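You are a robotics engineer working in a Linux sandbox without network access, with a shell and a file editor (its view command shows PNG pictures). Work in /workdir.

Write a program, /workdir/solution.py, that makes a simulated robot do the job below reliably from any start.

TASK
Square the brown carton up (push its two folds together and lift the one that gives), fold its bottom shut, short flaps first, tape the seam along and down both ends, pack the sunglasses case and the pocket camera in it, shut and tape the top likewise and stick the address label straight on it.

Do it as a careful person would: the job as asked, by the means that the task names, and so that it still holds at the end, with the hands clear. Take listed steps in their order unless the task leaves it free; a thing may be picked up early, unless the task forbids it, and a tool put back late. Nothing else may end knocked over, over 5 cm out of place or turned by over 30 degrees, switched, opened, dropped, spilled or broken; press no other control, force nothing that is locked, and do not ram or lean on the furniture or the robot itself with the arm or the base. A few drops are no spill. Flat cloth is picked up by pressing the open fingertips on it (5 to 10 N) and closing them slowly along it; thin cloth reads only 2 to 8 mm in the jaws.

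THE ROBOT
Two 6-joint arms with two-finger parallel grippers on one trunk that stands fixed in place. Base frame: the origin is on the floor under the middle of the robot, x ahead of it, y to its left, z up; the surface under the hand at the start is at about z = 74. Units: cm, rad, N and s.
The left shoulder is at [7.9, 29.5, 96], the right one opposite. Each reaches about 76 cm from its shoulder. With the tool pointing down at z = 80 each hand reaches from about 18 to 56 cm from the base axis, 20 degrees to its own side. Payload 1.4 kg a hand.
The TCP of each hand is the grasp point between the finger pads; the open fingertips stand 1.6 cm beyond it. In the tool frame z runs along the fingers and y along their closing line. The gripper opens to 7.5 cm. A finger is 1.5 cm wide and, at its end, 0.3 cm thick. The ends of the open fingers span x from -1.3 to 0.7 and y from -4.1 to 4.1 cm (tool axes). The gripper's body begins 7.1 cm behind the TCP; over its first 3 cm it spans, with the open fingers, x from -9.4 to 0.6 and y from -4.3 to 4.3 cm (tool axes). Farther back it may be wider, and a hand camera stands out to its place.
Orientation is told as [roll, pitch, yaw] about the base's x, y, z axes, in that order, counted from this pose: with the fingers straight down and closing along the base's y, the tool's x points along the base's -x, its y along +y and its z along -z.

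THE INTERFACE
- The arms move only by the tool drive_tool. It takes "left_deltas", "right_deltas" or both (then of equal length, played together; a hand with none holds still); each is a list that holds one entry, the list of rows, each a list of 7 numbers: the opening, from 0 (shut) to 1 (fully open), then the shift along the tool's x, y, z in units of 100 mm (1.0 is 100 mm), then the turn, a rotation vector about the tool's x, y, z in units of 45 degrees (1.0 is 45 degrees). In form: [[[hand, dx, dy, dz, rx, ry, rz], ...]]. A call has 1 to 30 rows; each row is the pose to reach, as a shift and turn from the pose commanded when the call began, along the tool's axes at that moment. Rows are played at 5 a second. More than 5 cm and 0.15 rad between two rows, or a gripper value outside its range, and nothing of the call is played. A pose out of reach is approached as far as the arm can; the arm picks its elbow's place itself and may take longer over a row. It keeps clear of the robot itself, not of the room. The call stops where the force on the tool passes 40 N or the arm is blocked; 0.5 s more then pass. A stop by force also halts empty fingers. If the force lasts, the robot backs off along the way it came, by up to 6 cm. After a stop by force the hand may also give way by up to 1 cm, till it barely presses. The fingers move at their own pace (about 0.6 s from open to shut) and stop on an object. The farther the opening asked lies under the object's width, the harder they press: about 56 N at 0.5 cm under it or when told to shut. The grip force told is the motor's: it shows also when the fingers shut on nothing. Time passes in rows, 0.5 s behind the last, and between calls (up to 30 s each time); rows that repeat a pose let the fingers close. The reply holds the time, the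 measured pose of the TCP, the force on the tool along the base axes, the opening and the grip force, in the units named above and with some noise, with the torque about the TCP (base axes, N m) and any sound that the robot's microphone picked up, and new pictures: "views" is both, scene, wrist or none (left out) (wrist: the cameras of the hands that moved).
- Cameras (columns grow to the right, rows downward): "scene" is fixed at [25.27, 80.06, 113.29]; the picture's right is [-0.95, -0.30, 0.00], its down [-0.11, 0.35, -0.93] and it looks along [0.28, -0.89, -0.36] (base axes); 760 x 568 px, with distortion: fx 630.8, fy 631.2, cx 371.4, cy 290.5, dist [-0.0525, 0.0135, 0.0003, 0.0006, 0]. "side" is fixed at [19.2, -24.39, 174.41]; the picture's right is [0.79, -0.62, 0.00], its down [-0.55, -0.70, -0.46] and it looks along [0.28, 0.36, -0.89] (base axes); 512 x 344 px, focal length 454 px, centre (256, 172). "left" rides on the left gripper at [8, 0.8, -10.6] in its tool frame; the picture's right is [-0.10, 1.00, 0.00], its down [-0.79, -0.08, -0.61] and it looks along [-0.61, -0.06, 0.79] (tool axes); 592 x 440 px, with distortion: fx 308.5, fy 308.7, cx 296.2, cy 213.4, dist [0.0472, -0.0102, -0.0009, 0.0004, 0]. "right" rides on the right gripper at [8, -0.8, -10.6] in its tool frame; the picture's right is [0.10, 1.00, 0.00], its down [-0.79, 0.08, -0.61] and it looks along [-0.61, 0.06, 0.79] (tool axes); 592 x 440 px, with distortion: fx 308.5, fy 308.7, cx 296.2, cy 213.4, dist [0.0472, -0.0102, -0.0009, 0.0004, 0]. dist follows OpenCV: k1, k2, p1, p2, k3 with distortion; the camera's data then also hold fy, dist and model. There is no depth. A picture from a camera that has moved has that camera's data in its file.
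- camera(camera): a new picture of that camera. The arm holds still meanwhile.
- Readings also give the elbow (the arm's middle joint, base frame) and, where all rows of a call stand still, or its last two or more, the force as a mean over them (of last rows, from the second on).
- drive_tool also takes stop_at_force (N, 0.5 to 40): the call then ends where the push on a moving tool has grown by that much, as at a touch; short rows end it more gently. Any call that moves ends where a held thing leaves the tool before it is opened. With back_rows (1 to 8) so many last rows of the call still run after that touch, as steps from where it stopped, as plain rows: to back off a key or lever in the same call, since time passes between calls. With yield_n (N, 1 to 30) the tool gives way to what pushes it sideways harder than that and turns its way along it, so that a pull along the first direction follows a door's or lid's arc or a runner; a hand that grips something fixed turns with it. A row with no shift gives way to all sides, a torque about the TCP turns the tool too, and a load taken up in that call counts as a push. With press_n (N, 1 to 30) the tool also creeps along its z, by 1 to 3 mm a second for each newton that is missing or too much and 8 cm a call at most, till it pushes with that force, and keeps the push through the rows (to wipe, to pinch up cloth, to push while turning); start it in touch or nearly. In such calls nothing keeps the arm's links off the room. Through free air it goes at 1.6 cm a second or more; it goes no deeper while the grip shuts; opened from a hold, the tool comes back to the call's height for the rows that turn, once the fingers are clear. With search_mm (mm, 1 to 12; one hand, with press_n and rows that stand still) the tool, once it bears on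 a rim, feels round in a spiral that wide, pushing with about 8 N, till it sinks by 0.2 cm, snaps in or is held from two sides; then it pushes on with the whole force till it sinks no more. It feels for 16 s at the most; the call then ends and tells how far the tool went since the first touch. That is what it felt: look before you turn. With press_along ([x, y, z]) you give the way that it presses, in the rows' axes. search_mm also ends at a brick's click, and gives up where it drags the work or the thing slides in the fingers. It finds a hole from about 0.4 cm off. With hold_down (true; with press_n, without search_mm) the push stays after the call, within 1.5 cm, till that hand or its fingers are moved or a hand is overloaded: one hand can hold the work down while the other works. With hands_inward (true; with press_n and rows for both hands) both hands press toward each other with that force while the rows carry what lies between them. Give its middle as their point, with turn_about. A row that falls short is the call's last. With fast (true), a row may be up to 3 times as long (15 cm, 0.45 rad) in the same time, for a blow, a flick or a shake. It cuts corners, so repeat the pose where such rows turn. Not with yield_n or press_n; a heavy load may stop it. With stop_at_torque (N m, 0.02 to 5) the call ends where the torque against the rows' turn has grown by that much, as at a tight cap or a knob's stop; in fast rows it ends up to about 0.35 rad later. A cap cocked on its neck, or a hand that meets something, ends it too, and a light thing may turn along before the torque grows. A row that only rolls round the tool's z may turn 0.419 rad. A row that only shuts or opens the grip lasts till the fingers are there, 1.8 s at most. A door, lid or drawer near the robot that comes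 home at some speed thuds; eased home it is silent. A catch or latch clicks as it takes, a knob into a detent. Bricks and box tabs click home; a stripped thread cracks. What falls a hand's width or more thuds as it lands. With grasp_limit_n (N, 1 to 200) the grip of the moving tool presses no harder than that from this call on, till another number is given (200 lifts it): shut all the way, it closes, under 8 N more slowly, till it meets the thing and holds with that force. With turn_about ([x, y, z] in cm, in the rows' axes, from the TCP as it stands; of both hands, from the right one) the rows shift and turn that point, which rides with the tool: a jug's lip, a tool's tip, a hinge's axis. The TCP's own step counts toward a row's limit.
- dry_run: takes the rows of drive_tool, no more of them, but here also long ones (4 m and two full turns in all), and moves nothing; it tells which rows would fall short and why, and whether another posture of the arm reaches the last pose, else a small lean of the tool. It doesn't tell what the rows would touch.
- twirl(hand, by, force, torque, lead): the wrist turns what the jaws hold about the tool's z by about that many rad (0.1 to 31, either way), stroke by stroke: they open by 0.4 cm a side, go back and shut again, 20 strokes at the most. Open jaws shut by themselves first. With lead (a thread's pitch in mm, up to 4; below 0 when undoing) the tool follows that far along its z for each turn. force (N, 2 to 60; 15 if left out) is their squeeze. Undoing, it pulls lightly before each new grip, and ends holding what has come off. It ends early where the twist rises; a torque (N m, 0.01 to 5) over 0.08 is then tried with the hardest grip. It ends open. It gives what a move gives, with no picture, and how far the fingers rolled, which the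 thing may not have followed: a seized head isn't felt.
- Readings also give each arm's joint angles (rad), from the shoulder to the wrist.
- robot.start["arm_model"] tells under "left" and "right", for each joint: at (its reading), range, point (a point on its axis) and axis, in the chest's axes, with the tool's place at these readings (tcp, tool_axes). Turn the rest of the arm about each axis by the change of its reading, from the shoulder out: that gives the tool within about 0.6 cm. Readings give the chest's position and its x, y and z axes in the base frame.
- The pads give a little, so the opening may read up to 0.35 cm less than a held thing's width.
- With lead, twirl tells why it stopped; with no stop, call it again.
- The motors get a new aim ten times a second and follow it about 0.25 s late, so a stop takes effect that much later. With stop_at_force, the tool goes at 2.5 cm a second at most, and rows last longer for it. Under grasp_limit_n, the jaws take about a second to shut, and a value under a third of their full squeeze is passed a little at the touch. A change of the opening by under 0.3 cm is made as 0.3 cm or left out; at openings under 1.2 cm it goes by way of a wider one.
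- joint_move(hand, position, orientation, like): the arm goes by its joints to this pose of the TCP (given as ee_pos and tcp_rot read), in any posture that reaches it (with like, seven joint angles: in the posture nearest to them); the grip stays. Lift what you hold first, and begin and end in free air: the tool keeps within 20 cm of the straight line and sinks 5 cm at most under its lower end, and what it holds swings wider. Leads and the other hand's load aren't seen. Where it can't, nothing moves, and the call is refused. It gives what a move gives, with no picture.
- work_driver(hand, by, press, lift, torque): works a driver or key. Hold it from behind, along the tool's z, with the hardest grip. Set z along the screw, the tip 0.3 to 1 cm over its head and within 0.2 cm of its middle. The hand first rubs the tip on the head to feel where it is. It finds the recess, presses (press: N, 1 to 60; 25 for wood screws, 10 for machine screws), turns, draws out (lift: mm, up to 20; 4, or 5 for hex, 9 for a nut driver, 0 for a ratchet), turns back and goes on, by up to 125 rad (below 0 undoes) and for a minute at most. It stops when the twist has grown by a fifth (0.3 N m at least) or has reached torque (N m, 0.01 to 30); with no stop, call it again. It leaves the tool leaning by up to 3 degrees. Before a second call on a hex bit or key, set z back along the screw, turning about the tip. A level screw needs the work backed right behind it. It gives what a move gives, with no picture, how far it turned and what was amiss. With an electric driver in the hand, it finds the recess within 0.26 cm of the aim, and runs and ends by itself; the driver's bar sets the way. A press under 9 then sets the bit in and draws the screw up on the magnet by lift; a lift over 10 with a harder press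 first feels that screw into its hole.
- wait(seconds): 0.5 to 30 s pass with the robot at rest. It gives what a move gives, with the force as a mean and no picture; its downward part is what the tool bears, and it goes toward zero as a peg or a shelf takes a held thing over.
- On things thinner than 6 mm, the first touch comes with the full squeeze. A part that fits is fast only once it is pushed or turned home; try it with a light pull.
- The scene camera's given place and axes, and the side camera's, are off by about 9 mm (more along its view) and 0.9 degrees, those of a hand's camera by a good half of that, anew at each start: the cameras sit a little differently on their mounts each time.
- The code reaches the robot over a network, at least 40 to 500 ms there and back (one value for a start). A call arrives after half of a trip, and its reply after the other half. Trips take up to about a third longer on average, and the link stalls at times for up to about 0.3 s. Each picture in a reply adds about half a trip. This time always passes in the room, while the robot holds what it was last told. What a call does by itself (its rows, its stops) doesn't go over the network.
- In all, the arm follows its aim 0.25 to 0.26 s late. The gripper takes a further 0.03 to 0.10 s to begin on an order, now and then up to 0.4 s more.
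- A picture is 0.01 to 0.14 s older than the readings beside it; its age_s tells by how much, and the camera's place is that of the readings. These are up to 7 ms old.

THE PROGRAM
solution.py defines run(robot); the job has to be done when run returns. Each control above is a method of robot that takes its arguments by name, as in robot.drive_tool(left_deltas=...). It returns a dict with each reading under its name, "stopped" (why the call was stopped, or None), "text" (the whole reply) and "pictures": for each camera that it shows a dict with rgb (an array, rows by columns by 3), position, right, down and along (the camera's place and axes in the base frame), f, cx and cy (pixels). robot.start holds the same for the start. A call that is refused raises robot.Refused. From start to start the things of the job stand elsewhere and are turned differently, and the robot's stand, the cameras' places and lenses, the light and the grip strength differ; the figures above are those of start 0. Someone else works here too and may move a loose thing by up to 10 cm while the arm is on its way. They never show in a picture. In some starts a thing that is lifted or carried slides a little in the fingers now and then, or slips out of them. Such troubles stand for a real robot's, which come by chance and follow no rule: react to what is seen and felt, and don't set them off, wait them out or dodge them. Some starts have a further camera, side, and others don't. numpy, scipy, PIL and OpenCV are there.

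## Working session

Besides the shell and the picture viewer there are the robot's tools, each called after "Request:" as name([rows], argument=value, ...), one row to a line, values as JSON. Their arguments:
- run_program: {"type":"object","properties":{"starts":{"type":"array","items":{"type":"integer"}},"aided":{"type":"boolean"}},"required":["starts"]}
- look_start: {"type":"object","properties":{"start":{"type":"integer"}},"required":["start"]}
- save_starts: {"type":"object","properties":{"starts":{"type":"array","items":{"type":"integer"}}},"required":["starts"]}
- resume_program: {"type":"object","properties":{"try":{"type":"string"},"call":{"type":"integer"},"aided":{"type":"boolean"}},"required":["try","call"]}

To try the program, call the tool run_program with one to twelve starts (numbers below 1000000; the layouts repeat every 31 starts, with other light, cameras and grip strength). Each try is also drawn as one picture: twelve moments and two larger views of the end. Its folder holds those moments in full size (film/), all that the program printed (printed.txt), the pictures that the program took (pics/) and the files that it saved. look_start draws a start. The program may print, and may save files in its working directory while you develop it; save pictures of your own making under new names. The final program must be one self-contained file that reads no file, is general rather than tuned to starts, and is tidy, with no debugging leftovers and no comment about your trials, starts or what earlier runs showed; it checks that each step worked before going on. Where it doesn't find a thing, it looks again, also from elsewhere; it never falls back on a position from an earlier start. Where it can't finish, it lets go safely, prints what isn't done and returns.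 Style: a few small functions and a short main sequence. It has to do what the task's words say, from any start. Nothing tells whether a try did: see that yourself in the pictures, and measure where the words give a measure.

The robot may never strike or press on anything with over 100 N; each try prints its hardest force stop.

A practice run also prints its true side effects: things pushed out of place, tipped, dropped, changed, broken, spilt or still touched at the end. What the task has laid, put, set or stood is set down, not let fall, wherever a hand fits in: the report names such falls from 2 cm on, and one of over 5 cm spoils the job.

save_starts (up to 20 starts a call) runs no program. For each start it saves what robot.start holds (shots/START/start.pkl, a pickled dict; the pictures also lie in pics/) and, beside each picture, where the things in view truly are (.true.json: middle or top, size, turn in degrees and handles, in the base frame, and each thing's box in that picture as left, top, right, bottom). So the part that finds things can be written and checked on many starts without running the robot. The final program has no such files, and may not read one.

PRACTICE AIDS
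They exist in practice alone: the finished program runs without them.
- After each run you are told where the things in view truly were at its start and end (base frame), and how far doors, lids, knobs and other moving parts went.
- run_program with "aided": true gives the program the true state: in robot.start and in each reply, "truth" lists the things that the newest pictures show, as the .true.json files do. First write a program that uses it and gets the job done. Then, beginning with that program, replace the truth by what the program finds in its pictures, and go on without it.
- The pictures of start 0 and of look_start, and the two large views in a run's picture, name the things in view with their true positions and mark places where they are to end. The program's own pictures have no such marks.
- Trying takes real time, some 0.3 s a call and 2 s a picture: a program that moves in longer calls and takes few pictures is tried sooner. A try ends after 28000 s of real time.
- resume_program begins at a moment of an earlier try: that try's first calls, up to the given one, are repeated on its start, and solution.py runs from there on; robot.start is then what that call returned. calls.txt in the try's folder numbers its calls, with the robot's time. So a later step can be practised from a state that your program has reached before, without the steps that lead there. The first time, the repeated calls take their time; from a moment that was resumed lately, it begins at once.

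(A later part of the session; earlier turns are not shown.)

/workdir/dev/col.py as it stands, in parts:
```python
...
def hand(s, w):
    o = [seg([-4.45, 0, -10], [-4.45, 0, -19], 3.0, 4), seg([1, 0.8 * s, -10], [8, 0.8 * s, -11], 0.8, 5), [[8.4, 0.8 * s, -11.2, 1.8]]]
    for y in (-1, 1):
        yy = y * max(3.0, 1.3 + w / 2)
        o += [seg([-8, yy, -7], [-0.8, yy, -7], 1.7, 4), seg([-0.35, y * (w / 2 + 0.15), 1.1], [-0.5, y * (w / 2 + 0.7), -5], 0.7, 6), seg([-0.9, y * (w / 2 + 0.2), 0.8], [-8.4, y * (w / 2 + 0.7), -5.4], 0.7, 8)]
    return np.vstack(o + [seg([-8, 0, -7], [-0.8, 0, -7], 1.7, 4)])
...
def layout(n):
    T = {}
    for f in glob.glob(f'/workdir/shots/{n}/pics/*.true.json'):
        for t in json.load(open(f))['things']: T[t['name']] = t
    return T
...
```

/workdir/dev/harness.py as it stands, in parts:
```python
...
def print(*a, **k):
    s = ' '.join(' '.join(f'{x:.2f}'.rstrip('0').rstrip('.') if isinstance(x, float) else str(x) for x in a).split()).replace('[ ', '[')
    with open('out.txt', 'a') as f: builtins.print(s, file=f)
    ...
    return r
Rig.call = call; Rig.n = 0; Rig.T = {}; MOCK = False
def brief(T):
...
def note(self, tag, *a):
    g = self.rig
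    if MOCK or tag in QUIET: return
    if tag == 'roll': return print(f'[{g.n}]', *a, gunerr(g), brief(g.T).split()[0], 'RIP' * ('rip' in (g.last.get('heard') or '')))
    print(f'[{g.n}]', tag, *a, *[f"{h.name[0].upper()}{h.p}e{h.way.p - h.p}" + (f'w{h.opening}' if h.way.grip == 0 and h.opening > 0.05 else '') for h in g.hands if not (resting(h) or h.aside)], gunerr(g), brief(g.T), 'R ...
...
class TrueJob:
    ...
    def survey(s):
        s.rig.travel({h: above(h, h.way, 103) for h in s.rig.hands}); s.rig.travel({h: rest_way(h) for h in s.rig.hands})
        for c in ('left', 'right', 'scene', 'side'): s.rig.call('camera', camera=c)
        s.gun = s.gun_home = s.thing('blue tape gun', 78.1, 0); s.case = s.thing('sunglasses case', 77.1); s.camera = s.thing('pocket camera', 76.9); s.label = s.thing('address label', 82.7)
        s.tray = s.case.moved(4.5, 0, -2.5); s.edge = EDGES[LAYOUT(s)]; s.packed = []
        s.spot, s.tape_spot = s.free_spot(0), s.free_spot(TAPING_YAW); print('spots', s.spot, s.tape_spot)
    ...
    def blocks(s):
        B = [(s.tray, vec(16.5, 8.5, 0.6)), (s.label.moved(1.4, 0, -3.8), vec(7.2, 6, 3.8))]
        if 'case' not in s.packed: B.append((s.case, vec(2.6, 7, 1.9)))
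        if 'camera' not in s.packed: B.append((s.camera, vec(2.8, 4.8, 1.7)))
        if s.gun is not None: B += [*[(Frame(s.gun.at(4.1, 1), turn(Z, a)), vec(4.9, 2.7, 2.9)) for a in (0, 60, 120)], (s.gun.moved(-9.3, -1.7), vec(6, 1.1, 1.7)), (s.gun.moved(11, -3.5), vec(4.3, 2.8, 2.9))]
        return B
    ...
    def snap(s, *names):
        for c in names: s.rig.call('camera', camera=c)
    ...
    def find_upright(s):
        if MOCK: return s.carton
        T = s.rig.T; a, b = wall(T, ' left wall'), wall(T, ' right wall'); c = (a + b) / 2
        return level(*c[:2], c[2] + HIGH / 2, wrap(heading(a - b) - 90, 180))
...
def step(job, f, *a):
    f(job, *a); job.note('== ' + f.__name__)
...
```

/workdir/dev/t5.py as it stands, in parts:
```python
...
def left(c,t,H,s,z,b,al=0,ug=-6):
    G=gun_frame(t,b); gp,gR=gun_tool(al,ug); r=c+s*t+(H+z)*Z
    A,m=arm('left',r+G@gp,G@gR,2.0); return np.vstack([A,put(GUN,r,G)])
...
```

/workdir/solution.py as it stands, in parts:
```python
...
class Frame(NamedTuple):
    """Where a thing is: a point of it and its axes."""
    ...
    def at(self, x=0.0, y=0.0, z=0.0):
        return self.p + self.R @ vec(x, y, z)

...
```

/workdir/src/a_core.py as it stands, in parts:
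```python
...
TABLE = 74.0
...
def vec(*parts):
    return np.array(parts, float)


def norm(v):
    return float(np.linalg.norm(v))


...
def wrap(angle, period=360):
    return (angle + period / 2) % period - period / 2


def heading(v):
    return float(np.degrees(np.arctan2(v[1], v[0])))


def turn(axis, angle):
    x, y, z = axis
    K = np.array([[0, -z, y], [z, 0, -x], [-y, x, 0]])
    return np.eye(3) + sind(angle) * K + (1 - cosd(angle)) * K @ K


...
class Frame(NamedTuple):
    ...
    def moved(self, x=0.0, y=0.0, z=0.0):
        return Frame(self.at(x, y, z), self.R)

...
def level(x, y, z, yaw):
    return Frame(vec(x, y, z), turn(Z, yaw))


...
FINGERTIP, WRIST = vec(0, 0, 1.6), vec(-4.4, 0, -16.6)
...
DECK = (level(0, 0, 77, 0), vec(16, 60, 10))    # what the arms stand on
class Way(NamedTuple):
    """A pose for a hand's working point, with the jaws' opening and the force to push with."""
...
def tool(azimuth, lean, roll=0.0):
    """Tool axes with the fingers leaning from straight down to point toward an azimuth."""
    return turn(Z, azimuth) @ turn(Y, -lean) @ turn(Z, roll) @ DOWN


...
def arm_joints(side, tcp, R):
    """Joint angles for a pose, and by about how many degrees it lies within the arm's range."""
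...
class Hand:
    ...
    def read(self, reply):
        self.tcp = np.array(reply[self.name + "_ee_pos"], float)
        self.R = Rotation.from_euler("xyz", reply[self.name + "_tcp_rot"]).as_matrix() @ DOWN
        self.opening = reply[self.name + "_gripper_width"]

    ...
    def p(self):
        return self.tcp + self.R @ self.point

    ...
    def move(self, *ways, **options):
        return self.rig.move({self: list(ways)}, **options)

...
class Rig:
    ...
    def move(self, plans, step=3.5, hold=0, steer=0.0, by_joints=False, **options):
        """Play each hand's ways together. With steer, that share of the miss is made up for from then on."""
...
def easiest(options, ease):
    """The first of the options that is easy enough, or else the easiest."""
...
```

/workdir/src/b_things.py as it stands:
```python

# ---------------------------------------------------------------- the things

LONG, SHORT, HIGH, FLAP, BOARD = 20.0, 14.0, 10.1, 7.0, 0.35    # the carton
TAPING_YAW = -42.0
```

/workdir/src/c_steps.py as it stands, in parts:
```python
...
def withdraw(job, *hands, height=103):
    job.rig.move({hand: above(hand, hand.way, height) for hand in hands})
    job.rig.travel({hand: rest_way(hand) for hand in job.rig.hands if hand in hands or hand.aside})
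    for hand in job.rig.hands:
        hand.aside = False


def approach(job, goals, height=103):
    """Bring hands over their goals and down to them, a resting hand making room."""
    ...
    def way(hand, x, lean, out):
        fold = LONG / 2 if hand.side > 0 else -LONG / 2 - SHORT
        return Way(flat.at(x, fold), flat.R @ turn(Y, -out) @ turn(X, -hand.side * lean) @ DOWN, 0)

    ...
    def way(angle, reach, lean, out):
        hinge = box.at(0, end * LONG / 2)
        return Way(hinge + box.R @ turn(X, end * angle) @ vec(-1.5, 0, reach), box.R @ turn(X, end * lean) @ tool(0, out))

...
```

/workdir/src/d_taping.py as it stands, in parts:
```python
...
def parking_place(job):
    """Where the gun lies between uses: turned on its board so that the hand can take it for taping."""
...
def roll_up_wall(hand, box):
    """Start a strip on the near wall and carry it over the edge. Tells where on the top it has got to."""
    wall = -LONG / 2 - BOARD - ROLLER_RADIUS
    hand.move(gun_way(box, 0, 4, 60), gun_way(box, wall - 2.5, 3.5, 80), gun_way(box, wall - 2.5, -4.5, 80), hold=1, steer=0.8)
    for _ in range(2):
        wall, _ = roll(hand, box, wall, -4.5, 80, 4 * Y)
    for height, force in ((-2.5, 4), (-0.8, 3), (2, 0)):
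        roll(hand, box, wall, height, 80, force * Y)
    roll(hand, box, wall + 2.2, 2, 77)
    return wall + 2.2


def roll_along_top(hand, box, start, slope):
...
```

View /workdir/tmp/m.jpg

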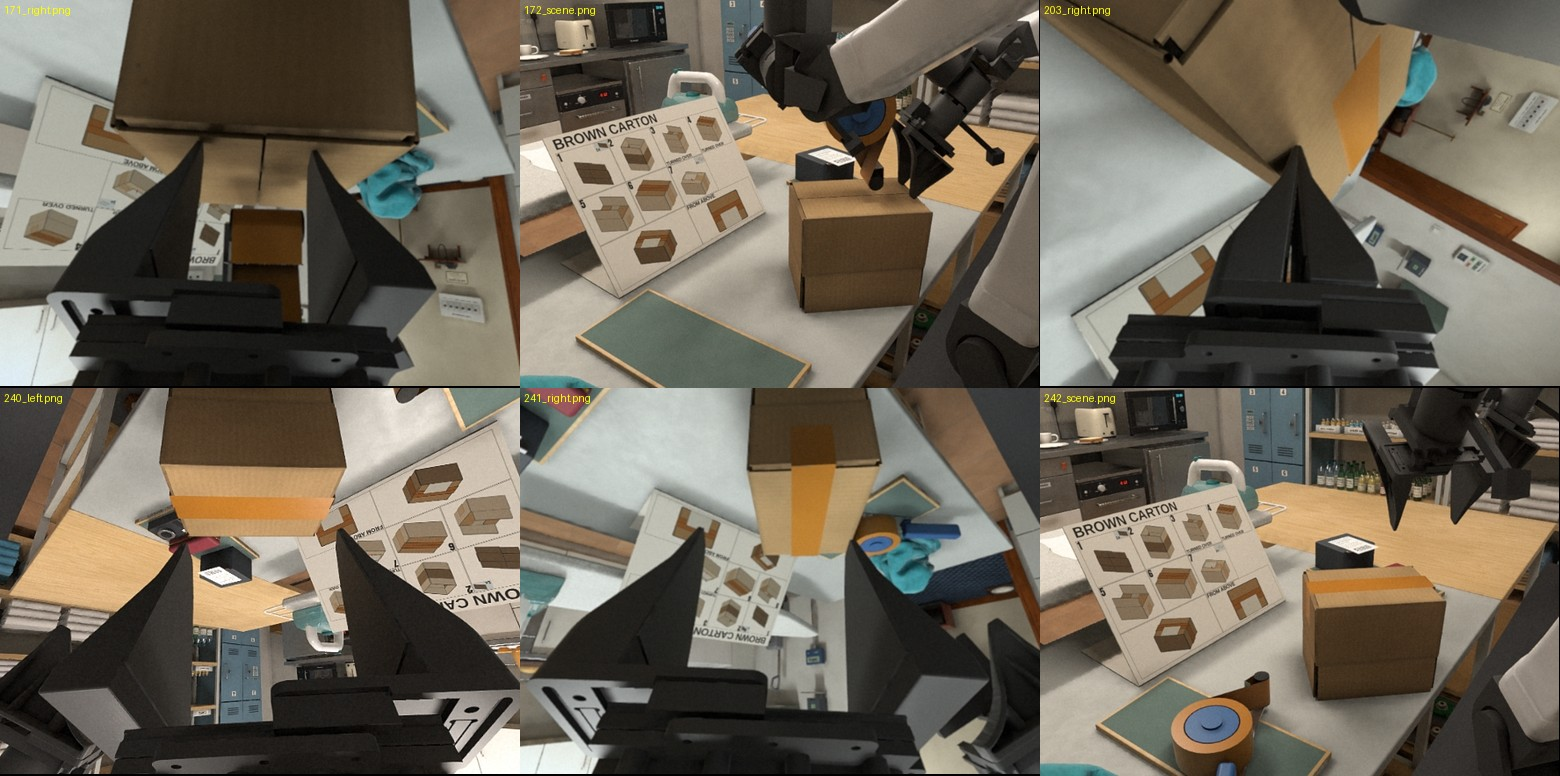

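```bash
cd /workdir
python3 - <<'E'
s=open('src/c_steps.py').read()
s+='''

def lay_on_side(job):
    """Lift the carton between both hands and lay it down with its open end toward the robot."""
    rig, start = job.rig, job.find_upright().moved(z=-HIGH / 2)

    def clamp(p, yaw, tipped, lean, gap=0.0, force=6.0):
        R = turn(Z, yaw) @ turn(Y, tipped)
        return {hand: Way(p + hand.side * (LONG / 2 + BOARD + 0.7 + gap) * R[:, 1], R @ turn(Y, -lean) @ tool(-90 * hand.side, 48),
                          5, -hand.side * force * R[:, 1]) for hand in rig.hands}

    def path(lean, dx, dy):
        end = vec(job.spot[0] + dx, job.spot[1] + dy, TABLE + SHORT / 2 + BOARD)
        high = lambda share: (start.p + share * (end - start.p)) * (1, 1, 0) + (start.p[2] + 4.5) * Z
        return [clamp(start.p, start.yaw, 0, lean, 2.5, 0), clamp(start.p, start.yaw, 0, lean), clamp(high(0), start.yaw, 0, lean),
                *(clamp(high(share), start.yaw * max(0, 1 - 2 * share), 90 * share, lean) for share in (0.25, 0.5, 0.75)),
                clamp(end + 3 * Z, 0, 90, lean), clamp(end, 0, 90, lean), clamp(end, 0, 90, lean, 2.5, 0)]

    def ease(*option):
        return min(hand.ease([plans[hand] for plans in path(*option)], job.blocks() + [DECK]) for hand in rig.hands)
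    beside, held, *carried, down, free = path(*easiest([(lean, dx, dy) for dy in (4, 8) for dx in (6, 3) for lean in (60, 50, 70)], ease))
    approach(job, beside)
    job.note("beside")
    rig.move(held, step=1, hold=2)
    job.note("held")
    for plans in carried:
        rig.move(plans, step=2, steer=0.4)
        job.note("carried")
    rig.move(down, step=1, hold=2)
    job.note("down")
    rig.move(free, step=1)
    withdraw(job, *rig.hands)
    job.carton = level(*(down[rig.left].p + down[rig.right].p)[:2] / 2, TABLE, 0)
'''
open('src/c_steps.py','w').write(s)
E
cat > dev/x4.py <<'E'
def experiment(job):
    if MOCK:
        job.survey(); job.carton = level(*job.tape_spot[:2], 91.1, TAPING_YAW); job.gun = parking_place(job)
    step(job, lay_on_side); step(job, stand_up, 0.5); job.snap('left', 'right', 'scene')
E
dev/mk x4.py 042 197 && dev/mock
python3 - <<'E'
import sys; sys.path.insert(0,'dev'); import col, numpy as np
M={}; exec(open('src/a_core.py').read(),M); globals().update({k:v for k,v in M.items() if k[0]!='_'})
for n in range(31):
    T=col.layout(n); o=[]
    for k in ('sunglasses case','pocket camera'):
        t=T[k]; p=np.array(t['centre']); best=[]
        for tot in (0,10,20,30,40,50,60):
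            c=[(round(arm_joints(-1,p+0.6*Z,turn(Z,t['yaw']+f)@turn(X,b)@tool(0,a))[1]),f,a,b) for f in (0,180) for a in range(-60,61,10) for b in range(-60,61,10) if max(abs(a),abs(b))==tot]
            c=[x for x in c if x[0]>=4]
            if c: best=min(c,key=lambda x:(abs(x[3]),-x[0])); break
        d=p[:2]-[6,-30]; o.append(f"r{norm(d):.0f} az{heading(d):.0f} rel{wrap(t['yaw']-heading(d),180):.0f} {best}")
    l=np.array(T['address label']['centre']); d=l[:2]-[6,-30]; c=np.array(T['sunglasses case']['centre'])
    print(n,*o,f"| label r{norm(d):.0f} az{heading(d):.0f} overhang{wrap(heading(c-l)-heading(d)):.0f}")
E
```

```text
calls 24 seconds 49.4
lay_on_side l.reach 31 14:-60.0@640 10:-57.9@645 17:-56.8@640 3:-56.3@640 28:-56.0@640
lay_on_side r.reach 24 23:-17.2@649 7:-14.8@645 30:-14.8@645 13:-12.3@645 21:-9.7@645
lay_on_side r.things 15 0:-2.1@649 9:-2.1@649 16:-2.1@649 17:-2.1@649 18:-2.1@649
lay_on_side l.things 20 2:-0.4@649 3:-0.4@649 9:-0.4@649 14:-0.4@649 15:-0.4@649
lay_on_side r.deck 16 26:-1.2@640 27:-1.2@640 1:-0.6@640 2:-0.6@640 3:-0.6@640
stand_up r.deck 18 1:-0.1@512 2:-0.1@512 3:-0.1@512 5:-0.1@512 15:-0.1@512
0 r60 az15 rel81 (8, 0, 20, -20) r68 az14 rel82 (5, 0, 20, -40) | label r49 az17 overhang-11
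1 r32 az9 rel73 (52, 180, 0, 0) r24 az14 rel68 (38, 180, 0, 0) | label r43 az4 overhang168
2 r35 az-1 rel84 (41, 180, 0, 0) r27 az1 rel82 (43, 180, 0, 0) | label r47 az-2 overhang175
3 r39 az14 rel71 (46, 180, 0, 0) r31 az19 rel66 (56, 180, 0, 0) | label r50 az10 overhang166
4 r46 az24 rel64 (21, 180, 0, 0) r39 az29 rel59 (45, 180, 0, 0) | label r57 az19 overhang159
5 r45 az16 rel-90 (34, 180, 0, 0) r53 az16 rel-90 (19, 0, 10, -10) | label r33 az15 overhang1
6 r33 az0 rel-86 (39, 0, 0, 0) r25 az-1 rel-85 (37, 0, 0, 0) | label r45 az1 overhang-177
7 r45 az4 rel83 (32, 180, 0, 0) r36 az5 rel82 (43, 180, 0, 0) | label r56 az2 overhang174
8 r47 az22 rel70 (17, 180, 0, 0) r40 az26 rel66 (44, 180, 0, 0) | label r59 az18 overhang164
9 r52 az4 rel78 (7, 180, 0, 0) r60 az2 rel80 (8, 0, 20, -20) | label r41 az7 overhang-15
10 r53 az16 rel-15 (4, 180, 10, 10) r56 az25 rel-24 (5, 180, 20, 0) | label r51 az3 overhang87
11 r51 az12 rel-15 (9, 180, 10, 0) r53 az21 rel-24 (5, 180, 10, 10) | label r49 az-1 overhang88
12 r41 az17 rel45 (37, 180, 0, 0) r35 az27 rel35 (48, 180, 0, 0) | label r50 az8 overhang145
13 r43 az11 rel-50 (31, 0, 0, 0) r37 az3 rel-42 (47, 0, 0, 0) | label r52 az19 overhang-148
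14 r46 az15 rel72 (23, 180, 0, 0) r38 az19 rel68 (47, 180, 0, 0) | label r57 az11 overhang166
15 r44 az-4 rel79 (33, 180, 0, 0) r36 az-1 rel76 (48, 180, 0, 0) | label r56 az-6 overhang172
16 r31 az-13 rel1 (53, 0, 0, 0) r32 az-28 rel16 (52, 0, 0, 0) | label r33 az8 overhang-110
17 r35 az3 rel-31 (47, 0, 0, 0) r32 az-10 rel-18 (52, 0, 0, 0) | label r43 az17 overhang-134
18 r40 az-6 rel15 (37, 0, 0, 0) r43 az-17 rel26 (26, 0, 0, 0) | label r39 az11 overhang-93
19 r37 az10 rel-2 (45, 180, 0, 0) r38 az22 rel-14 (43, 180, 0, 0) | label r38 az-8 overhang107
20 r42 az2 rel89 (35, 180, 0, 0) r33 az3 rel88 (37, 180, 0, 0) | label r53 az2 overhang179
21 r50 az13 rel63 (6, 0, 0, 0) r43 az18 rel58 (32, 180, 0, 0) | label r61 az8 overhang158
22 r36 az11 rel-77 (47, 180, 0, 0) r45 az14 rel-80 (31, 180, 0, 0) | label r25 az5 overhang18
23 r52 az15 rel89 (4, 180, 0, 0) r61 az14 rel90 (5, 0, 10, -20) | label r40 az15 overhang-0
24 r44 az10 rel-74 (31, 180, 0, 0) r52 az13 rel-77 (8, 0, 0, 0) | label r33 az4 overhang22
25 r46 az2 rel89 (27, 180, 0, 0) r55 az2 rel89 (11, 0, 10, -10) | label r35 az2 overhang-1
26 r35 az16 rel12 (48, 180, 0, 0) r34 az30 rel-2 (49, 180, 0, 0) | label r39 az-1 overhang119
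27 r34 az19 rel54 (50, 180, 0, 0) r28 az29 rel44 (52, 180, 0, 0) | label r44 az10 overhang153
28 r33 az18 rel69 (53, 180, 0, 0) r26 az24 rel63 (43, 180, 0, 0) | label r44 az12 overhang165
29 r32 az12 rel-87 (39, 0, 0, 0) r24 az11 rel-86 (34, 0, 0, 0) | label r44 az13 overhang-178
30 r49 az2 rel-90 (15, 0, 0, 0) r41 az2 rel-90 (34, 0, 0, 0) | label r61 az2 overhang-180
```

```bash
cd /workdir && cat > dev/m.py <<'E'
import sys,glob; sys.path.insert(0,'/workdir/dev'); import col, numpy as np
_M={}; exec(''.join(open(f).read() for f in sorted(glob.glob('/workdir/src/*.py'))),_M); globals().update({k:v for k,v in _M.items() if k[0]!='_'})
np.set_printoptions(precision=1, suppress=True, linewidth=250)
def margin(side,p,R): return arm_joints(side,p-R@FINGERTIP,R)
E
cd dev && python3 - <<'E'
from m import *
for yaw,c,z in ((-45,(36,0),86),(-45,(44,0),86),(0,(36,0),86),(0,(44,8),86),(0,(36,0),81.4),(0,(42,5),81.4),(0,(48,5),81.4)):
  for side in (1,-1):
    R=turn(Z,yaw); p=vec(*c,z)+side*11*R[:,1]
    print(yaw,c,z,side,[ (lean,round(margin(side,p,R@turn(Y,-lean)@tool(-90*side,48))[1])) for lean in (75,60,45,30,15,0,-15,-30,-45)])
R=turn(Z,-45); print(margin(1,vec(36,0,86)+11*R[:,1],R@turn(Y,-45)@tool(-90,48)))
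E
```

```text
-45 (36, 0) 86 1 [(75, -34), (60, -35), (45, -29), (30, -23), (15, -16), (0, -16), (-15, -36), (-30, -43), (-45, -49)]
-45 (36, 0) 86 -1 [(75, 15), (60, 22), (45, 21), (30, 20), (15, 19), (0, 19), (-15, 19), (-30, 20), (-45, 21)]
-45 (44, 0) 86 1 [(75, -41), (60, -39), (45, -33), (30, -26), (15, -22), (0, -29), (-15, -42), (-30, -58), (-45, -71)]
-45 (44, 0) 86 -1 [(75, 12), (60, 25), (45, 26), (30, 28), (15, 30), (0, 32), (-15, 35), (-30, 38), (-45, 35)]
0 (36, 0) 86 1 [(75, -32), (60, 3), (45, 11), (30, 23), (15, 37), (0, 42), (-15, 38), (-30, 21), (-45, 0)]
0 (36, 0) 86 -1 [(75, -32), (60, 3), (45, 11), (30, 23), (15, 37), (0, 42), (-15, 38), (-30, 21), (-45, 0)]
0 (44, 8) 86 1 [(75, -6), (60, 18), (45, 28), (30, 29), (15, 29), (0, 29), (-15, 15), (-30, -8), (-45, -40)]
0 (44, 8) 86 -1 [(75, 0), (60, 26), (45, 36), (30, 47), (15, 52), (0, 45), (-15, 32), (-30, 12), (-45, -21)]
0 (36, 0) 81.4 1 [(75, -46), (60, -12), (45, 9), (30, 20), (15, 33), (0, 42), (-15, 38), (-30, 29), (-45, 7)]
0 (36, 0) 81.4 -1 [(75, -46), (60, -12), (45, 9), (30, 20), (15, 33), (0, 42), (-15, 38), (-30, 29), (-45, 7)]
0 (42, 5) 81.4 1 [(75, -27), (60, 8), (45, 21), (30, 33), (15, 37), (0, 36), (-15, 31), (-30, 9), (-45, -17)]
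0 (42, 5) 81.4 -1 [(75, -19), (60, 8), (45, 27), (30, 37), (15, 50), (0, 44), (-15, 39), (-30, 23), (-45, -6)]
0 (48, 5) 81.4 1 [(75, -9), (60, 21), (45, 34), (30, 35), (15, 35), (0, 35), (-15, 19), (-30, -14), (-45, -32)]
0 (48, 5) 81.4 -1 [(75, -5), (60, 20), (45, 41), (30, 51), (15, 48), (0, 43), (-15, 22), (-30, -3), (-45, -21)]
(array([ -10.6,   35.1,   86.6,   61.8,  -61.7, -147.5]), np.float64(-29.453584731226186))
```

```bash
cd /workdir && python3 - <<'E'
s=open('src/c_steps.py').read()
s=s[:s.index('def lay_on_side')]
s+='''def clamp(rig, middle, axes, grip, force=0.0, gap=0.0):
    """Both hands' fingertips on the carton's short walls. axes(side) gives a hand's tool axes."""
    return {hand: Way(middle.at(0, hand.side * (LONG / 2 + BOARD + 0.7 + gap)), axes(hand.side), grip, -hand.side * force * middle.R[:, 1])
            for hand in rig.hands}


def turn_back(job):
    """Slide the shut carton round between two fingertips until it faces the robot again."""
    rig, start = job.rig, job.find_upright().moved(z=-HIGH / 2)

    def held(share, **options):
        x, y, _ = start.p + share * (job.spot + (4, 3, 0) - start.p)
        yaw = (1 - share) * start.yaw
        return clamp(rig, level(x, y, start.p[2], yaw), lambda side: tool(-90 * side + yaw * (0.3 if side > 0 else 1), 55), 0, **options)
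    approach(job, held(0, gap=2.5))
    for share in np.linspace(0, 1, 5):
        rig.move(held(share, force=4), step=1.2, hold=1, steer=0.4)
        job.note("turning")
    rig.move(held(1, gap=2.5), step=1)
    withdraw(job, *rig.hands)
    job.carton = level(*(job.spot + (4, 3, 0))[:2], start.p[2] + HIGH / 2, 0)


def lay_on_side(job):
    """Lift the carton between both hands and lay it down with its open end toward the robot."""
    rig, start = job.rig, job.find_upright().moved(z=-HIGH / 2)

    def path(lean, dx, dy):
        end = vec(job.spot[0] + dx, job.spot[1] + dy, TABLE + SHORT / 2 + BOARD)

        def held(share, z, **options):
            x, y, _ = start.p + share * (end - start.p)
            R = turn(Z, (1 - share) * start.yaw) @ turn(Y, 90 * share)
            return clamp(rig, Frame(vec(x, y, z), R), lambda side: R @ turn(Y, -lean) @ tool(-90 * side, 48), 5, **options)
        return [held(0, start.p[2], gap=2.5), held(0, start.p[2], force=6), *(held(share, start.p[2] + 4.5, force=6) for share in (0, 0.25, 0.5, 0.75)),
                held(1, end[2] + 3, force=6), held(1, end[2], force=6), held(1, end[2], gap=2.5)]

    def ease(*option):
        return min(hand.ease([plans[hand] for plans in path(*option)], job.blocks() + [DECK]) for hand in rig.hands)
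    beside, held, *carried, down, free = path(*easiest([(lean, dx, dy) for dy in (4, 8, 12) for dx in (6, 3) for lean in (58, 52, 64)], ease))
    approach(job, beside)
    job.note("beside")
    rig.move(held, step=1, hold=2)
    job.note("held")
    for plans in carried:
        rig.move(plans, step=2, steer=0.4)
        job.note("carried")
    rig.move(down, step=1, hold=2)
    job.note("down")
    rig.move(free, step=1)
    withdraw(job, *rig.hands)
    job.carton = level(*(down[rig.left].p + down[rig.right].p)[:2] / 2, TABLE, 0)
'''
open('src/c_steps.py','w').write(s)
E
sed -i 's/step(job, lay_on_side);/step(job, turn_back); step(job, lay_on_side);/' dev/x4.py; dev/mk x4.py 042 197 && dev/mock;  grep -n "" solution.py | sed -n '620,675p' | grep -n "approach\|withdraw\|rig.move" | cut -c1-100
```

```text
calls 34 seconds 62.4
lay_on_side r.things 5 18:-1.6@670 23:-1.6@670 0:-0.8@670 16:-0.8@670 9:-0.0@670
stand_up r.deck 17 17:-0.5@512 0:-0.3@513 4:-0.3@513 7:-0.3@512 11:-0.3@513
turn_back r.deck 14 1:-0.5@635 2:-0.5@635 3:-0.5@635 15:-0.5@635 19:-0.5@635
turn_back l.reach 7 8:-23.4@637 10:-18.1@635 4:-9.1@635 12:-8.4@635 26:-5.8@640
lay_on_side l.reach 11 8:-16.5@666 10:-14.7@666 17:-10.0@666 5:-5.5@666 4:-3.2@666
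16:635:    approach(job, held(0, gap=2.5))
18:637:        rig.move(held(share, force=4), step=1.2, hold=1, steer=0.4)
20:639:    rig.move(held(1, gap=2.5), step=1)
21:640:    withdraw(job, *rig.hands)
42:661:    approach(job, beside)
44:663:    rig.move(held, step=1, hold=2)
47:666:        rig.move(plans, step=2, steer=0.4)
49:668:    rig.move(down, step=1, hold=2)
51:670:    rig.move(free, step=1)
52:671:    withdraw(job, *rig.hands)
```

```bash
cd /workdir && python3 - <<'E'
s=open('src/c_steps.py').read()
s=s[:s.index('def clamp(rig')]
s+='''def on_short_wall(hand, middle, R, grip, force=0.0, gap=0.0):
    inward = -hand.side * middle.R[:, 1]
    return Way(middle.p - (LONG / 2 + BOARD + 0.7 + gap) * inward, R, grip, force * inward)


def carry_between(job, places, axes, grip, force):
    """Clamp the carton's short walls between both hands and take its middle through the places."""
    rig = job.rig

    def held(place, **options):
        return {hand: on_short_wall(hand, place, axes(hand, place), grip, **options) for hand in rig.hands}
    approach(job, held(places[0], gap=2.5))
    rig.move(held(places[0], force=force), step=1, hold=2)
    for place in places[1:]:
        rig.move(held(place, force=force), step=1.5, hold=1, steer=0.4)
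        job.note("carried")
    rig.move(held(places[-1], gap=2.5), step=1)
    withdraw(job, *rig.hands)


def turn_back(job):
    """Slide the shut carton round between two fingertips until it faces the robot again."""
    start, end = job.find_upright().moved(z=-HIGH / 2), job.spot + (3, 1, 0)
    places = [level(*(start.p + share * (end - start.p))[:2], start.p[2], (1 - share) * start.yaw) for share in np.linspace(0, 1, 5)]

    def ease(hand, R):
        return min(hand.ease([on_short_wall(hand, place, R, 0, gap=gap) for gap in (0.8, 2.5)], [(place, CARTON), DECK]) for place in places[::4])
    axes = {hand: max((tool(-azimuth * hand.side, lean, roll) for azimuth in (60, 75, 90, 105) for lean in (35, 45, 55) for roll in range(-90, 91, 30)),
                      key=lambda R: ease(hand, R)) for hand in job.rig.hands}
    job.note("axes", *(ease(hand, R) for hand, R in axes.items()))
    carry_between(job, places, lambda hand, place: axes[hand], 0, 4)
    job.carton = places[-1].moved(z=HIGH / 2)


def lay_on_side(job):
    """Lift the carton and lay it down with its open end toward the robot."""
    start, hands = job.find_upright().moved(z=-HIGH / 2), job.rig.hands

    def plan(dx, dy):
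        end = job.spot + (dx, dy, SHORT / 2 + BOARD)
        heights = ((0, start.p[2]), *((share, start.p[2] + 4.5) for share in (0, 0.25, 0.5, 0.75)), (1, end[2] + 3), (1, end[2]))
        places = [Frame(vec(*(start.p + share * (end - start.p))[:2], z), turn(Z, (1 - share) * start.yaw) @ turn(Y, 90 * share)) for share, z in heights]

        def ease(hand, R):
            return hand.ease([on_short_wall(hand, place, place.R @ R, 5, gap=2) for place in places], job.blocks() + [DECK])
        axes = {hand: easiest([(turn(Y, -lean) @ tool(-90 * hand.side, 48),) for lean in (58, 50, 66, 74)], lambda R: ease(hand, R))[0] for hand in hands}
        return places, axes, min(ease(hand, R) for hand, R in axes.items())
    places, axes, _ = easiest((plan(dx, dy) for dy in (3, 0, 7, 11) for dx in (6, 3, 0)), lambda places, axes, ease: ease)
    carry_between(job, places, lambda hand, place: place.R @ axes[hand], 5, 6)
    job.carton = level(*places[-1].p[:2], TABLE, 0)
'''
open('src/c_steps.py','w').write(s)
s=open('src/b_things.py').read()
s=s.replace("TAPING_YAW","CARTON = vec(SHORT / 2 + BOARD, LONG / 2 + BOARD, HIGH / 2 + BOARD)\nTAPING_YAW")
open('src/b_things.py','w').write(s)
E
dev/mk x4.py 042 197 && dev/mock;  grep -n "" solution.py | sed -n '620,675p' | grep -n "approach\|withdraw\|rig.move" | cut -c1-100
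```

```text
calls 34 seconds 63.4
stand_up r.deck 15 5:-0.1@513 16:-0.1@513 19:-0.1@513 20:-0.1@513 1:0.1@514
carry_between l.reach 11 17:-1.5@639 5:-1.2@636 23:0.4@639 16:0.9@634 24:0.9@634
carry_between r.reach 4 18:-13.3@633 23:-9.0@633 16:1.2@634 9:2.4@634
carry_between r.things 4 16:-1.4@638 18:-1.3@638 23:-1.1@638 9:-0.6@638
carry_between l.things 1 20:-0.2@638
14:633:    approach(job, held(places[0], gap=2.5))
15:634:    rig.move(held(places[0], force=force), step=1, hold=2)
17:636:        rig.move(held(place, force=force), step=1.5, hold=1, steer=0.4)
19:638:    rig.move(held(places[-1], gap=2.5), step=1)
20:639:    withdraw(job, *rig.hands)
```

Request:
resume_program(try="042_start15", call=197, aided=true)

```text
start 15: the program ran to its end; ended at 357 s after 0 calls; force stops 0; side effects: none; picture: runs/043_start15/film.png
truly, at the start (base frame, cm): brown carton middle [42.8, 9.9, 74.2], turned -93.0 degrees; sunglasses case middle [49.8, -32.9, 77.1], turned -105.0 degrees; brown carton inside top [38.3, 10.2, 81.3], turned -93.0 degrees; pocket camera middle [41.8, -30.8, 76.9], turned -105.0 degrees; address label middle [61.2, -35.8, 82.7], turned -105.0 degrees; brown carton left bottom flap middle [34.7, 13.3, 74.8], turned to 0.0 degrees (shut 90.0, open 0.0); brown carton front bottom flap middle [34.1, 10.4, 74.2], turned to 0.0 degrees (shut 90.0, open 0.0); brown carton left wall middle [42.9, 12.9, 74.8], turned to 2.0 degrees (shut 90.0, open 0.0); brown carton back bottom flap middle [33.5, -3.6, 75.1], turned to 0.0 degrees (shut 90.0, open 0.0); brown carton back wall middle [42.1, -4.0, 75.1], turned to 178.0 degrees (shut 90.0, open 0.0); brown carton right bottom flap middle [33.7, -6.6, 74.4], turned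 to -0.0 degrees (shut 90.0, open 0.0); brown carton left top flap middle [51.2, 12.5, 74.8], turned to 0.0 degrees (shut 90.0, open 0.0); brown carton right wall middle [41.9, -7.1, 74.4], turned to 2.0 degrees (shut 90.0, open 0.0); brown carton front top flap middle [51.4, 9.5, 74.2], turned to 0.0 degrees (shut 90.0, open 0.0); brown carton back top flap middle [50.7, -4.5, 75.1], turned to 0.0 degrees (shut 90.0, open 0.0); blue tape gun middle [45.5, 31.2, 78.1], turned 4.0 degrees
truly, at the end (base frame, cm): brown carton middle [31.7, 6.9, 86.1], turned -137.0 degrees; sunglasses case middle [49.8, -32.9, 77.1], turned -105.0 degrees; brown carton inside top [36.6, 1.7, 90.6], turned -137.0 degrees; pocket camera middle [41.8, -30.8, 76.9], turned -105.0 degrees; address label middle [61.2, -35.8, 82.7], turned -105.0 degrees; brown carton right bottom flap middle [31.8, -2.8, 90.8], turned to 90.0 degrees (shut 90.0, open 0.0); brown carton front bottom flap middle [34.1, 4.3, 91.2], turned to 90.3 degrees (shut 90.0, open 0.0); brown carton right wall middle [29.2, -5.2, 86.1], turned to 90.5 degrees (shut 90.0, open 0.0); brown carton left bottom flap middle [41.5, 6.2, 90.8], turned to 90.0 degrees (shut 90.0, open 0.0); brown carton back bottom flap middle [39.2, -0.8, 91.2], turned to 90.3 degrees (shut 90.0, open 0.0); brown carton back wall middle [41.6, -3.5, 86.1], turned to 89.5 degrees (shut 90.0, open 0.0); brown carton left wall middle [44.1, 8.7, 86.1], turned to 90.5 degrees (shut 90.0, open 0.0); brown carton right top flap middle [29.2, -5.2, 77.9], turned to 0.0 degrees (shut 90.0, open 0.0); brown carton front top flap middle [31.7, 6.9, 77.5], turned to 0.8 degrees (shut 90.0, open 0.0); brown carton left top flap middle [44.1, 8.7, 77.9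], turned to -0.0 degrees (shut 90.0, open 0.0); brown carton back top flap middle [41.6, -3.4, 77.5], turned to 0.7 degrees (shut 90.0, open 0.0)
truly, parts that move: brown carton left bottom flap turns from 90 (shut) to 0 (open) degrees: 0 at the start, 0 to 90.1 on the way, 90 at the end; brown carton front bottom flap turns from 90 (shut) to 0 (open) degrees: 0 at the start, 0 to 90.3 on the way, 90.3 at the end; brown carton left wall turns from 90 (shut) to 0 (open) degrees: 2 at the start, 2 to 90.7 on the way, 90.5 at the end; brown carton back bottom flap turns from 90 (shut) to 0 (open) degrees: 0 at the start, 0 to 90.4 on the way, 90.3 at the end; brown carton back wall turns from 90 (shut) to 0 (open) degrees: 178 at the start, 89.3 to 178 on the way, 89.5 at the end; brown carton right bottom flap turns from 90 (shut) to 0 (open) degrees: -0 at the start, -0 to 90.2 on the way, 90 at the end; brown carton left top flap turns from 90 (shut) to 0 (open) degrees: 0 at the start, 0 to 0 on the way, -0 at the end; brown carton right wall turns from 90 (shut) to 0 (open) degrees: 2 at the start, 2 to 90.7 on the way, 90.5 at the end
```

```bash
cd /workdir && dev/o | cut -c1-150; ls runs/043_start15/pics | grep png
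```

```text
/workdir/runs/043_start15
for hand, R in axes.items())) ~~~~~~~~^^^^^^^^^^^^^^^^^^^^^^^^^^^^^^^^^^^^^^^^^^^^^^^^^^^^^^ File "solution.py", line 866, in note print(f'[{g.n}]', tls: cannot access 'runs/043_start15/pics': No such file or directory
```

```bash
cd /workdir && sed -i 's/Rig.call = call; Rig.n = 0;/Rig.call = call; Rig.n = 0; Rig.last = {}; Rig.fresh = ();/' dev/harness.py && dev/mk x4.py 042 197 && dev/mock 15
```

```text
calls 34 seconds 63.2
stand_up r.deck 1 15:0.1@514
```

Request:
resume_program(try="042_start15", call=197, aided=true)

```text
start 15: the program ran to its end; ended at 428 s after 35 calls; force stops 1, the hardest at 50 N; side effects: none; picture: runs/044_start15/film.png
truly, at the start (base frame, cm): brown carton middle [42.8, 9.9, 74.2], turned -93.0 degrees; sunglasses case middle [49.8, -32.9, 77.1], turned -105.0 degrees; brown carton inside top [38.3, 10.2, 81.3], turned -93.0 degrees; pocket camera middle [41.8, -30.8, 76.9], turned -105.0 degrees; address label middle [61.2, -35.8, 82.7], turned -105.0 degrees; brown carton left bottom flap middle [34.7, 13.3, 74.8], turned to 0.0 degrees (shut 90.0, open 0.0); brown carton front bottom flap middle [34.1, 10.4, 74.2], turned to 0.0 degrees (shut 90.0, open 0.0); brown carton left wall middle [42.9, 12.9, 74.8], turned to 2.0 degrees (shut 90.0, open 0.0); brown carton back bottom flap middle [33.5, -3.6, 75.1], turned to 0.0 degrees (shut 90.0, open 0.0); brown carton back wall middle [42.1, -4.0, 75.1], turned to 178.0 degrees (shut 90.0, open 0.0); brown carton right bottom flap middle [33.7, -6.6, 74.4], turned to -0.0 degrees (shut 90.0, open 0.0); brown carton left top flap middle [51.2, 12.5, 74.8], turned to 0.0 degrees (shut 90.0, open 0.0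); brown carton right wall middle [41.9, -7.1, 74.4], turned to 2.0 degrees (shut 90.0, open 0.0); brown carton front top flap middle [51.4, 9.5, 74.2], turned to 0.0 degrees (shut 90.0, open 0.0); brown carton back top flap middle [50.7, -4.5, 75.1], turned to 0.0 degrees (shut 90.0, open 0.0); blue tape gun middle [45.5, 31.2, 78.1], turned 4.0 degrees
truly, at the end (base frame, cm): brown carton middle [33.5, -2.5, 86.1], turned -92.0 degrees; sunglasses case middle [49.8, -32.9, 77.1], turned -105.0 degrees; brown carton inside top [40.7, -2.8, 90.6], turned -92.0 degrees; pocket camera middle [41.8, -30.8, 76.9], turned -105.0 degrees; address label middle [61.2, -35.8, 82.7], turned -105.0 degrees; brown carton right bottom flap middle [40.3, -9.3, 90.8], turned to 90.0 degrees (shut 90.0, open 0.0); brown carton front bottom flap middle [37.1, -2.6, 91.2], turned to 90.2 degrees (shut 90.0, open 0.0); brown carton left bottom flap middle [41.0, 3.9, 90.8], turned to 90.0 degrees (shut 90.0, open 0.0); brown carton right wall middle [40.2, -12.9, 86.1], turned to 90.5 degrees (shut 90.0, open 0.0); brown carton left wall middle [41.1, 7.5, 86.1], turned to 90.5 degrees (shut 90.0, open 0.0); brown carton back bottom flap middle [44.3, -2.8, 91.2], turned to 90.3 degrees (shut 90.0, open 0.0); brown carton front top flap middle [33.3, -2.4, 77.5], turned to -2.4 degrees (shut 90.0, open 0.0); brown carton right top flap middle [40.2, -12.9, 77.9], turned to -0.0 degrees (shut 90.0, open 0.0); brown carton back wall middle [47.8, -2.9, 86.1], turned to 89.5 degrees (shut 90.0, open 0.0); brown carton left top flap middle [41.1, 7.4, 77.9], turned to 1.1 degrees (shut 90.0, open 0.0); blue tape gun middle [40.0, 35.1, 78.1], turned -53.0 degrees
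truly, parts that move: brown carton left bottom flap turns from 90 (shut) to 0 (open) degrees: 0 at the start, 0 to 90 on the way, 90 at the end; brown carton front bottom flap turns from 90 (shut) to 0 (open) degrees: 0 at the start, 0 to 90.3 on the way, 90.2 at the end; brown carton left wall turns from 90 (shut) to 0 (open) degrees: 2 at the start, 2 to 90.5 on the way, 90.5 at the end; brown carton back bottom flap turns from 90 (shut) to 0 (open) degrees: 0 at the start, 0 to 90.3 on the way, 90.3 at the end; brown carton back wall turns from 90 (shut) to 0 (open) degrees: 178 at the start, 89.5 to 178 on the way, 89.5 at the end; brown carton right bottom flap turns from 90 (shut) to 0 (open) degrees: -0 at the start, -0 to 90 on the way, 90 at the end; brown carton left top flap turns from 90 (shut) to 0 (open) degrees: 0 at the start, 0 to 1.1 on the way, 1.1 at the end; brown carton right wall turns from 90 (shut) to 0 (open) degrees: 2 at the start, 2 to 90.5 on the way, 90.5 at the end
```

```bash
cd /workdir && dev/o | cut -c1-150; ls runs/044_start15/pics | grep png
```

```text
/workdir/runs/044_start15
[197] axes 1 1 C[31.7,6.9,86.1]y-137t90 bbf=90 btf=1 fbf=90 ftf=1 lbf=90 lw=90 rbf=90
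[201] carried L[43. 10.1 85.6]e[0.6 0.5 0.5] R[31.1 -6.9 86.7]e[-0.2 -0.6 -0.6] C[31.0,5.8,86.2]y-127t90 bbf=90 btf=1 fbf=90 lbf=90 lw=90 rbf=90
[202] carried L[41.9 11. 85.8]e[0.4 0.5 0.3] R[33.6 -8. 86.6]e[-0.2 -0.7 -0.5] C[31.0,4.4,86.3]y-116t90 bbf=90 btf=1 fbf=90 lbf=90 lw=90 rbf=90
[203] carried L[40.6 11.5 86. ]e[0.1 0.5 0.1] R[36.2 -8.8 86.4]e[-0.1 -0.8 -0.3] C[31.2,2.9,86.4]y-104t90 bbf=90 btf=1 fbf=90 lbf=90 lw=90 rbf=90
[204] carried L[38.9 11.5 86.2]e[0.1 0.5 -0.1] R[39. -9.1 86.3]e[0. -0.9 -0.2] C[31.5,1.3,86.5]y-92t90 bbf=90 btf=1 fbf=90 lbf=90 lw=90 rbf=90
[207] == turn_back C[31.5,1.0,86.1]y-91t90 bbf=90 btf=1 fbf=90 lbf=90 lw=90 rbf=90
[211] carried L[38.2 11.2 90.6]e[0.7 0.8 -0. ] R[37.9 -9.3 90.4]e[0.6 -0.7 0.2] C[31.5,0.8,86.1]y-91t90 bbf=90 btf=1 fbf=90 lbf=90 lw=90 rbf=90
[212] carried L[37.9 11.1 90.9]e[0.2 0.7 -0.3] R[37.8 -9.5 91. ]e[0.1 -0.8 -0.4] C[31.5,0.7,86.1]y-91t90 bbf=90 btf=1 fbf=90 lbf=90 lw=90 rbf=90
[213] carried L[37.4 10.8 90.8]e[-0. 0.7 -0.2] R[37.3 -9.8 90.8]e[-0. -0.8 -0.2] C[31.5,0.4,86.1]y-91t90 bbf=90 btf=1 fbf=90 lbf=90 lw=90 rbf=90
[214] carried L[37. 10. 91.5]e[-0.3 1.3 -0.9] R[37. -9.4 91.4]e[-0.4 -1.4 -0.8] C[31.3,0.1,86.1]y-90t90 bbf=90 btf=1 fbf=90 lbf=90 lw=90 rbf=90
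[215] carried L[39.1 9.9 91.8]e[-3.1 1.2 -7.4] R[38.7 -9.4 91.2]e[-2.7 -1.7 -6.9] C[33.0,0.1,86.0]y-90t90 bbf=90 btf=14 fbf=90 ftf=-13 lbf=90 lw=90 rb
[216] STOP stopped in row 2 (left hand): the force on the tool passed its limit at 50 N (the readings are from after the stop); the commanded pose is 
[216] carried L[38.9 9.9 92.5]e[0. 0. 0.] R[38.7 -9.5 91.9]e[0. 0. 0.] C[32.8,-0.1,86.1]y-89t90 bbf=90 btf=5 fbf=90 ftf=-3 lbf=90 lw=90 rbf=90
[219] == lay_on_side C[33.1,-0.3,86.1]y-90t90 bbf=90 btf=6 fbf=90 ftf=-5 lbf=90 lw=90 rbf=90
[222] at flap R[31. 2.7 88. ]e[0.2 0.2 0.6] C[33.2,-0.2,86.1]y-90t90 bbf=90 btf=6 fbf=90 ftf=-5 lbf=90 lw=90 rbf=90
[223] pinched R[31.1 2.8 91.2]e[0.2 0. 0.8] C[33.2,-0.2,86.1]y-90t90 bbf=90 btf=6 fbf=90 ftf=-5 lbf=90 lw=90 rbf=90
[224] upright R[43.1 3.9 92. ]e[0.1 -0.9 -1.4] C[34.2,0.7,86.1]y-92t90 bbf=90 btf=7 fbf=90 ftf=-6 lbf=90 lw=90 rbf=90
[229] == stand_up C[33.5,-2.5,86.1]y-92t90 bbf=90 btf=7 fbf=90 ftf=-2 lbf=90 ltf=1 lw=90 rbf=90
278_left.png
279_right.png
280_scene.png
```

```bash
cd /workdir && python3 - <<'E'
s=open('src/c_steps.py').read()
s=s.replace('''    rig.move(held(places[0], force=force), step=1, hold=2)
    for place in places[1:]:
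        rig.move(held(place, force=force), step=1.5, hold=1, steer=0.4)
''','''    gap = 0
    for _ in range(2):
        rig.move(held(places[0], force=force, gap=gap), step=1, hold=2)
        gap += (norm(rig.left.p - rig.right.p) - norm(rig.left.way.p - rig.right.way.p)) / 2
        job.note("held", gap)
    for place in places[1:]:
        rig.move(held(place, force=force, gap=gap), step=1.5, hold=1, steer=0.4)
''').replace("axes[hand], 5, 6)","axes[hand], 5, 8)").replace("axes[hand], 0, 4)","axes[hand], 0, 3)")
open('src/c_steps.py','w').write(s)
E
cat > dev/x4.py <<'E'
def experiment(job):
    if MOCK:
        job.survey(); job.carton = level(*job.tape_spot[:2], 91.1, TAPING_YAW); job.gun = parking_place(job); turn_back(job)
    step(job, lay_on_side); step(job, stand_up, 0.5); job.snap('left', 'right', 'scene')
E
dev/mk x4.py 044 207 && dev/mock 15
```

```text
calls 36 seconds 65.6
stand_up r.deck 1 15:0.1@514
```

Request:
resume_program(try="044_start15", call=207, aided=true)

```text
start 15: the program ran to its end; ended at 428 s after 26 calls; force stops 1, the hardest at 54 N; side effects: none; picture: runs/045_start15/film.png
truly, at the start (base frame, cm): brown carton middle [42.8, 9.9, 74.2], turned -93.0 degrees; sunglasses case middle [49.8, -32.9, 77.1], turned -105.0 degrees; brown carton inside top [38.3, 10.2, 81.3], turned -93.0 degrees; pocket camera middle [41.8, -30.8, 76.9], turned -105.0 degrees; address label middle [61.2, -35.8, 82.7], turned -105.0 degrees; brown carton left bottom flap middle [34.7, 13.3, 74.8], turned to 0.0 degrees (shut 90.0, open 0.0); brown carton front bottom flap middle [34.1, 10.4, 74.2], turned to 0.0 degrees (shut 90.0, open 0.0); brown carton left wall middle [42.9, 12.9, 74.8], turned to 2.0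 degrees (shut 90.0, open 0.0); brown carton back bottom flap middle [33.5, -3.6, 75.1], turned to 0.0 degrees (shut 90.0, open 0.0); brown carton back wall middle [42.1, -4.0, 75.1], turned to 178.0 degrees (shut 90.0, open 0.0); brown carton right bottom flap middle [33.7, -6.6, 74.4], turned to -0.0 degrees (shut 90.0, open 0.0); brown carton left top flap middle [51.2, 12.5, 74.8], turned to 0.0 degrees (shut 90.0, open 0.0); brown carton right wall middle [41.9, -7.1, 74.4], turned to 2.0 degrees (shut 90.0, open 0.0); brown carton front top flap middle [51.4, 9.5, 74.2], turned to 0.0 degrees (shut 90.0, open 0.0); brown carton back top flap middle [50.7, -4.5, 75.1], turned to 0.0 degrees (shut 90.0, open 0.0); blue tape gun middle [45.5, 31.2, 78.1], turned 4.0 degrees
truly, at the end (base frame, cm): brown carton middle [33.5, -2.7, 86.1], turned -92.0 degrees; sunglasses case middle [49.8, -32.9, 77.1], turned -105.0 degrees; brown carton inside top [40.7, -2.9, 90.6], turned -92.0 degrees; pocket camera middle [41.8, -30.8, 76.9], turned -105.0 degrees; address label middle [61.2, -35.8, 82.7], turned -105.0 degrees; brown carton right bottom flap middle [40.5, -9.4, 90.8], turned to 90.0 degrees (shut 90.0, open 0.0); brown carton front bottom flap middle [37.1, -2.8, 91.2], turned to 90.2 degrees (shut 90.0, open 0.0); brown carton left bottom flap middle [41.0, 3.8, 90.8], turned to 90.0 degrees (shut 90.0, open 0.0); brown carton right wall middle [40.4, -13.0, 86.1], turned to 90.5 degrees (shut 90.0, open 0.0); brown carton left wall middle [41.0, 7.4, 86.1], turned to 90.5 degrees (shut 90.0, open 0.0); brown carton back bottom flap middle [44.3, -2.8, 91.2], turned to 90.3 degrees (shut 90.0, open 0.0); brown carton front top flap middle [33.4, -2.7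, 77.5], turned to -2.4 degrees (shut 90.0, open 0.0); brown carton right top flap middle [40.4, -13.0, 77.9], turned to 0.0 degrees (shut 90.0, open 0.0); brown carton back wall middle [47.9, -2.9, 86.1], turned to 89.5 degrees (shut 90.0, open 0.0); brown carton left top flap middle [41.0, 7.3, 77.9], turned to 1.1 degrees (shut 90.0, open 0.0); blue tape gun middle [40.0, 35.1, 78.1], turned -53.0 degrees
truly, parts that move: brown carton left bottom flap turns from 90 (shut) to 0 (open) degrees: 0 at the start, 0 to 90 on the way, 90 at the end; brown carton front bottom flap turns from 90 (shut) to 0 (open) degrees: 0 at the start, 0 to 90.3 on the way, 90.2 at the end; brown carton left wall turns from 90 (shut) to 0 (open) degrees: 2 at the start, 2 to 90.5 on the way, 90.5 at the end; brown carton back bottom flap turns from 90 (shut) to 0 (open) degrees: 0 at the start, 0 to 90.3 on the way, 90.3 at the end; brown carton back wall turns from 90 (shut) to 0 (open) degrees: 178 at the start, 89.5 to 178 on the way, 89.5 at the end; brown carton right bottom flap turns from 90 (shut) to 0 (open) degrees: -0 at the start, -0 to 90 on the way, 90 at the end; brown carton left top flap turns from 90 (shut) to 0 (open) degrees: 0 at the start, 0 to 1.1 on the way, 1.1 at the end; brown carton right wall turns from 90 (shut) to 0 (open) degrees: 2 at the start, 2 to 90.5 on the way, 90.5 at the end
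```

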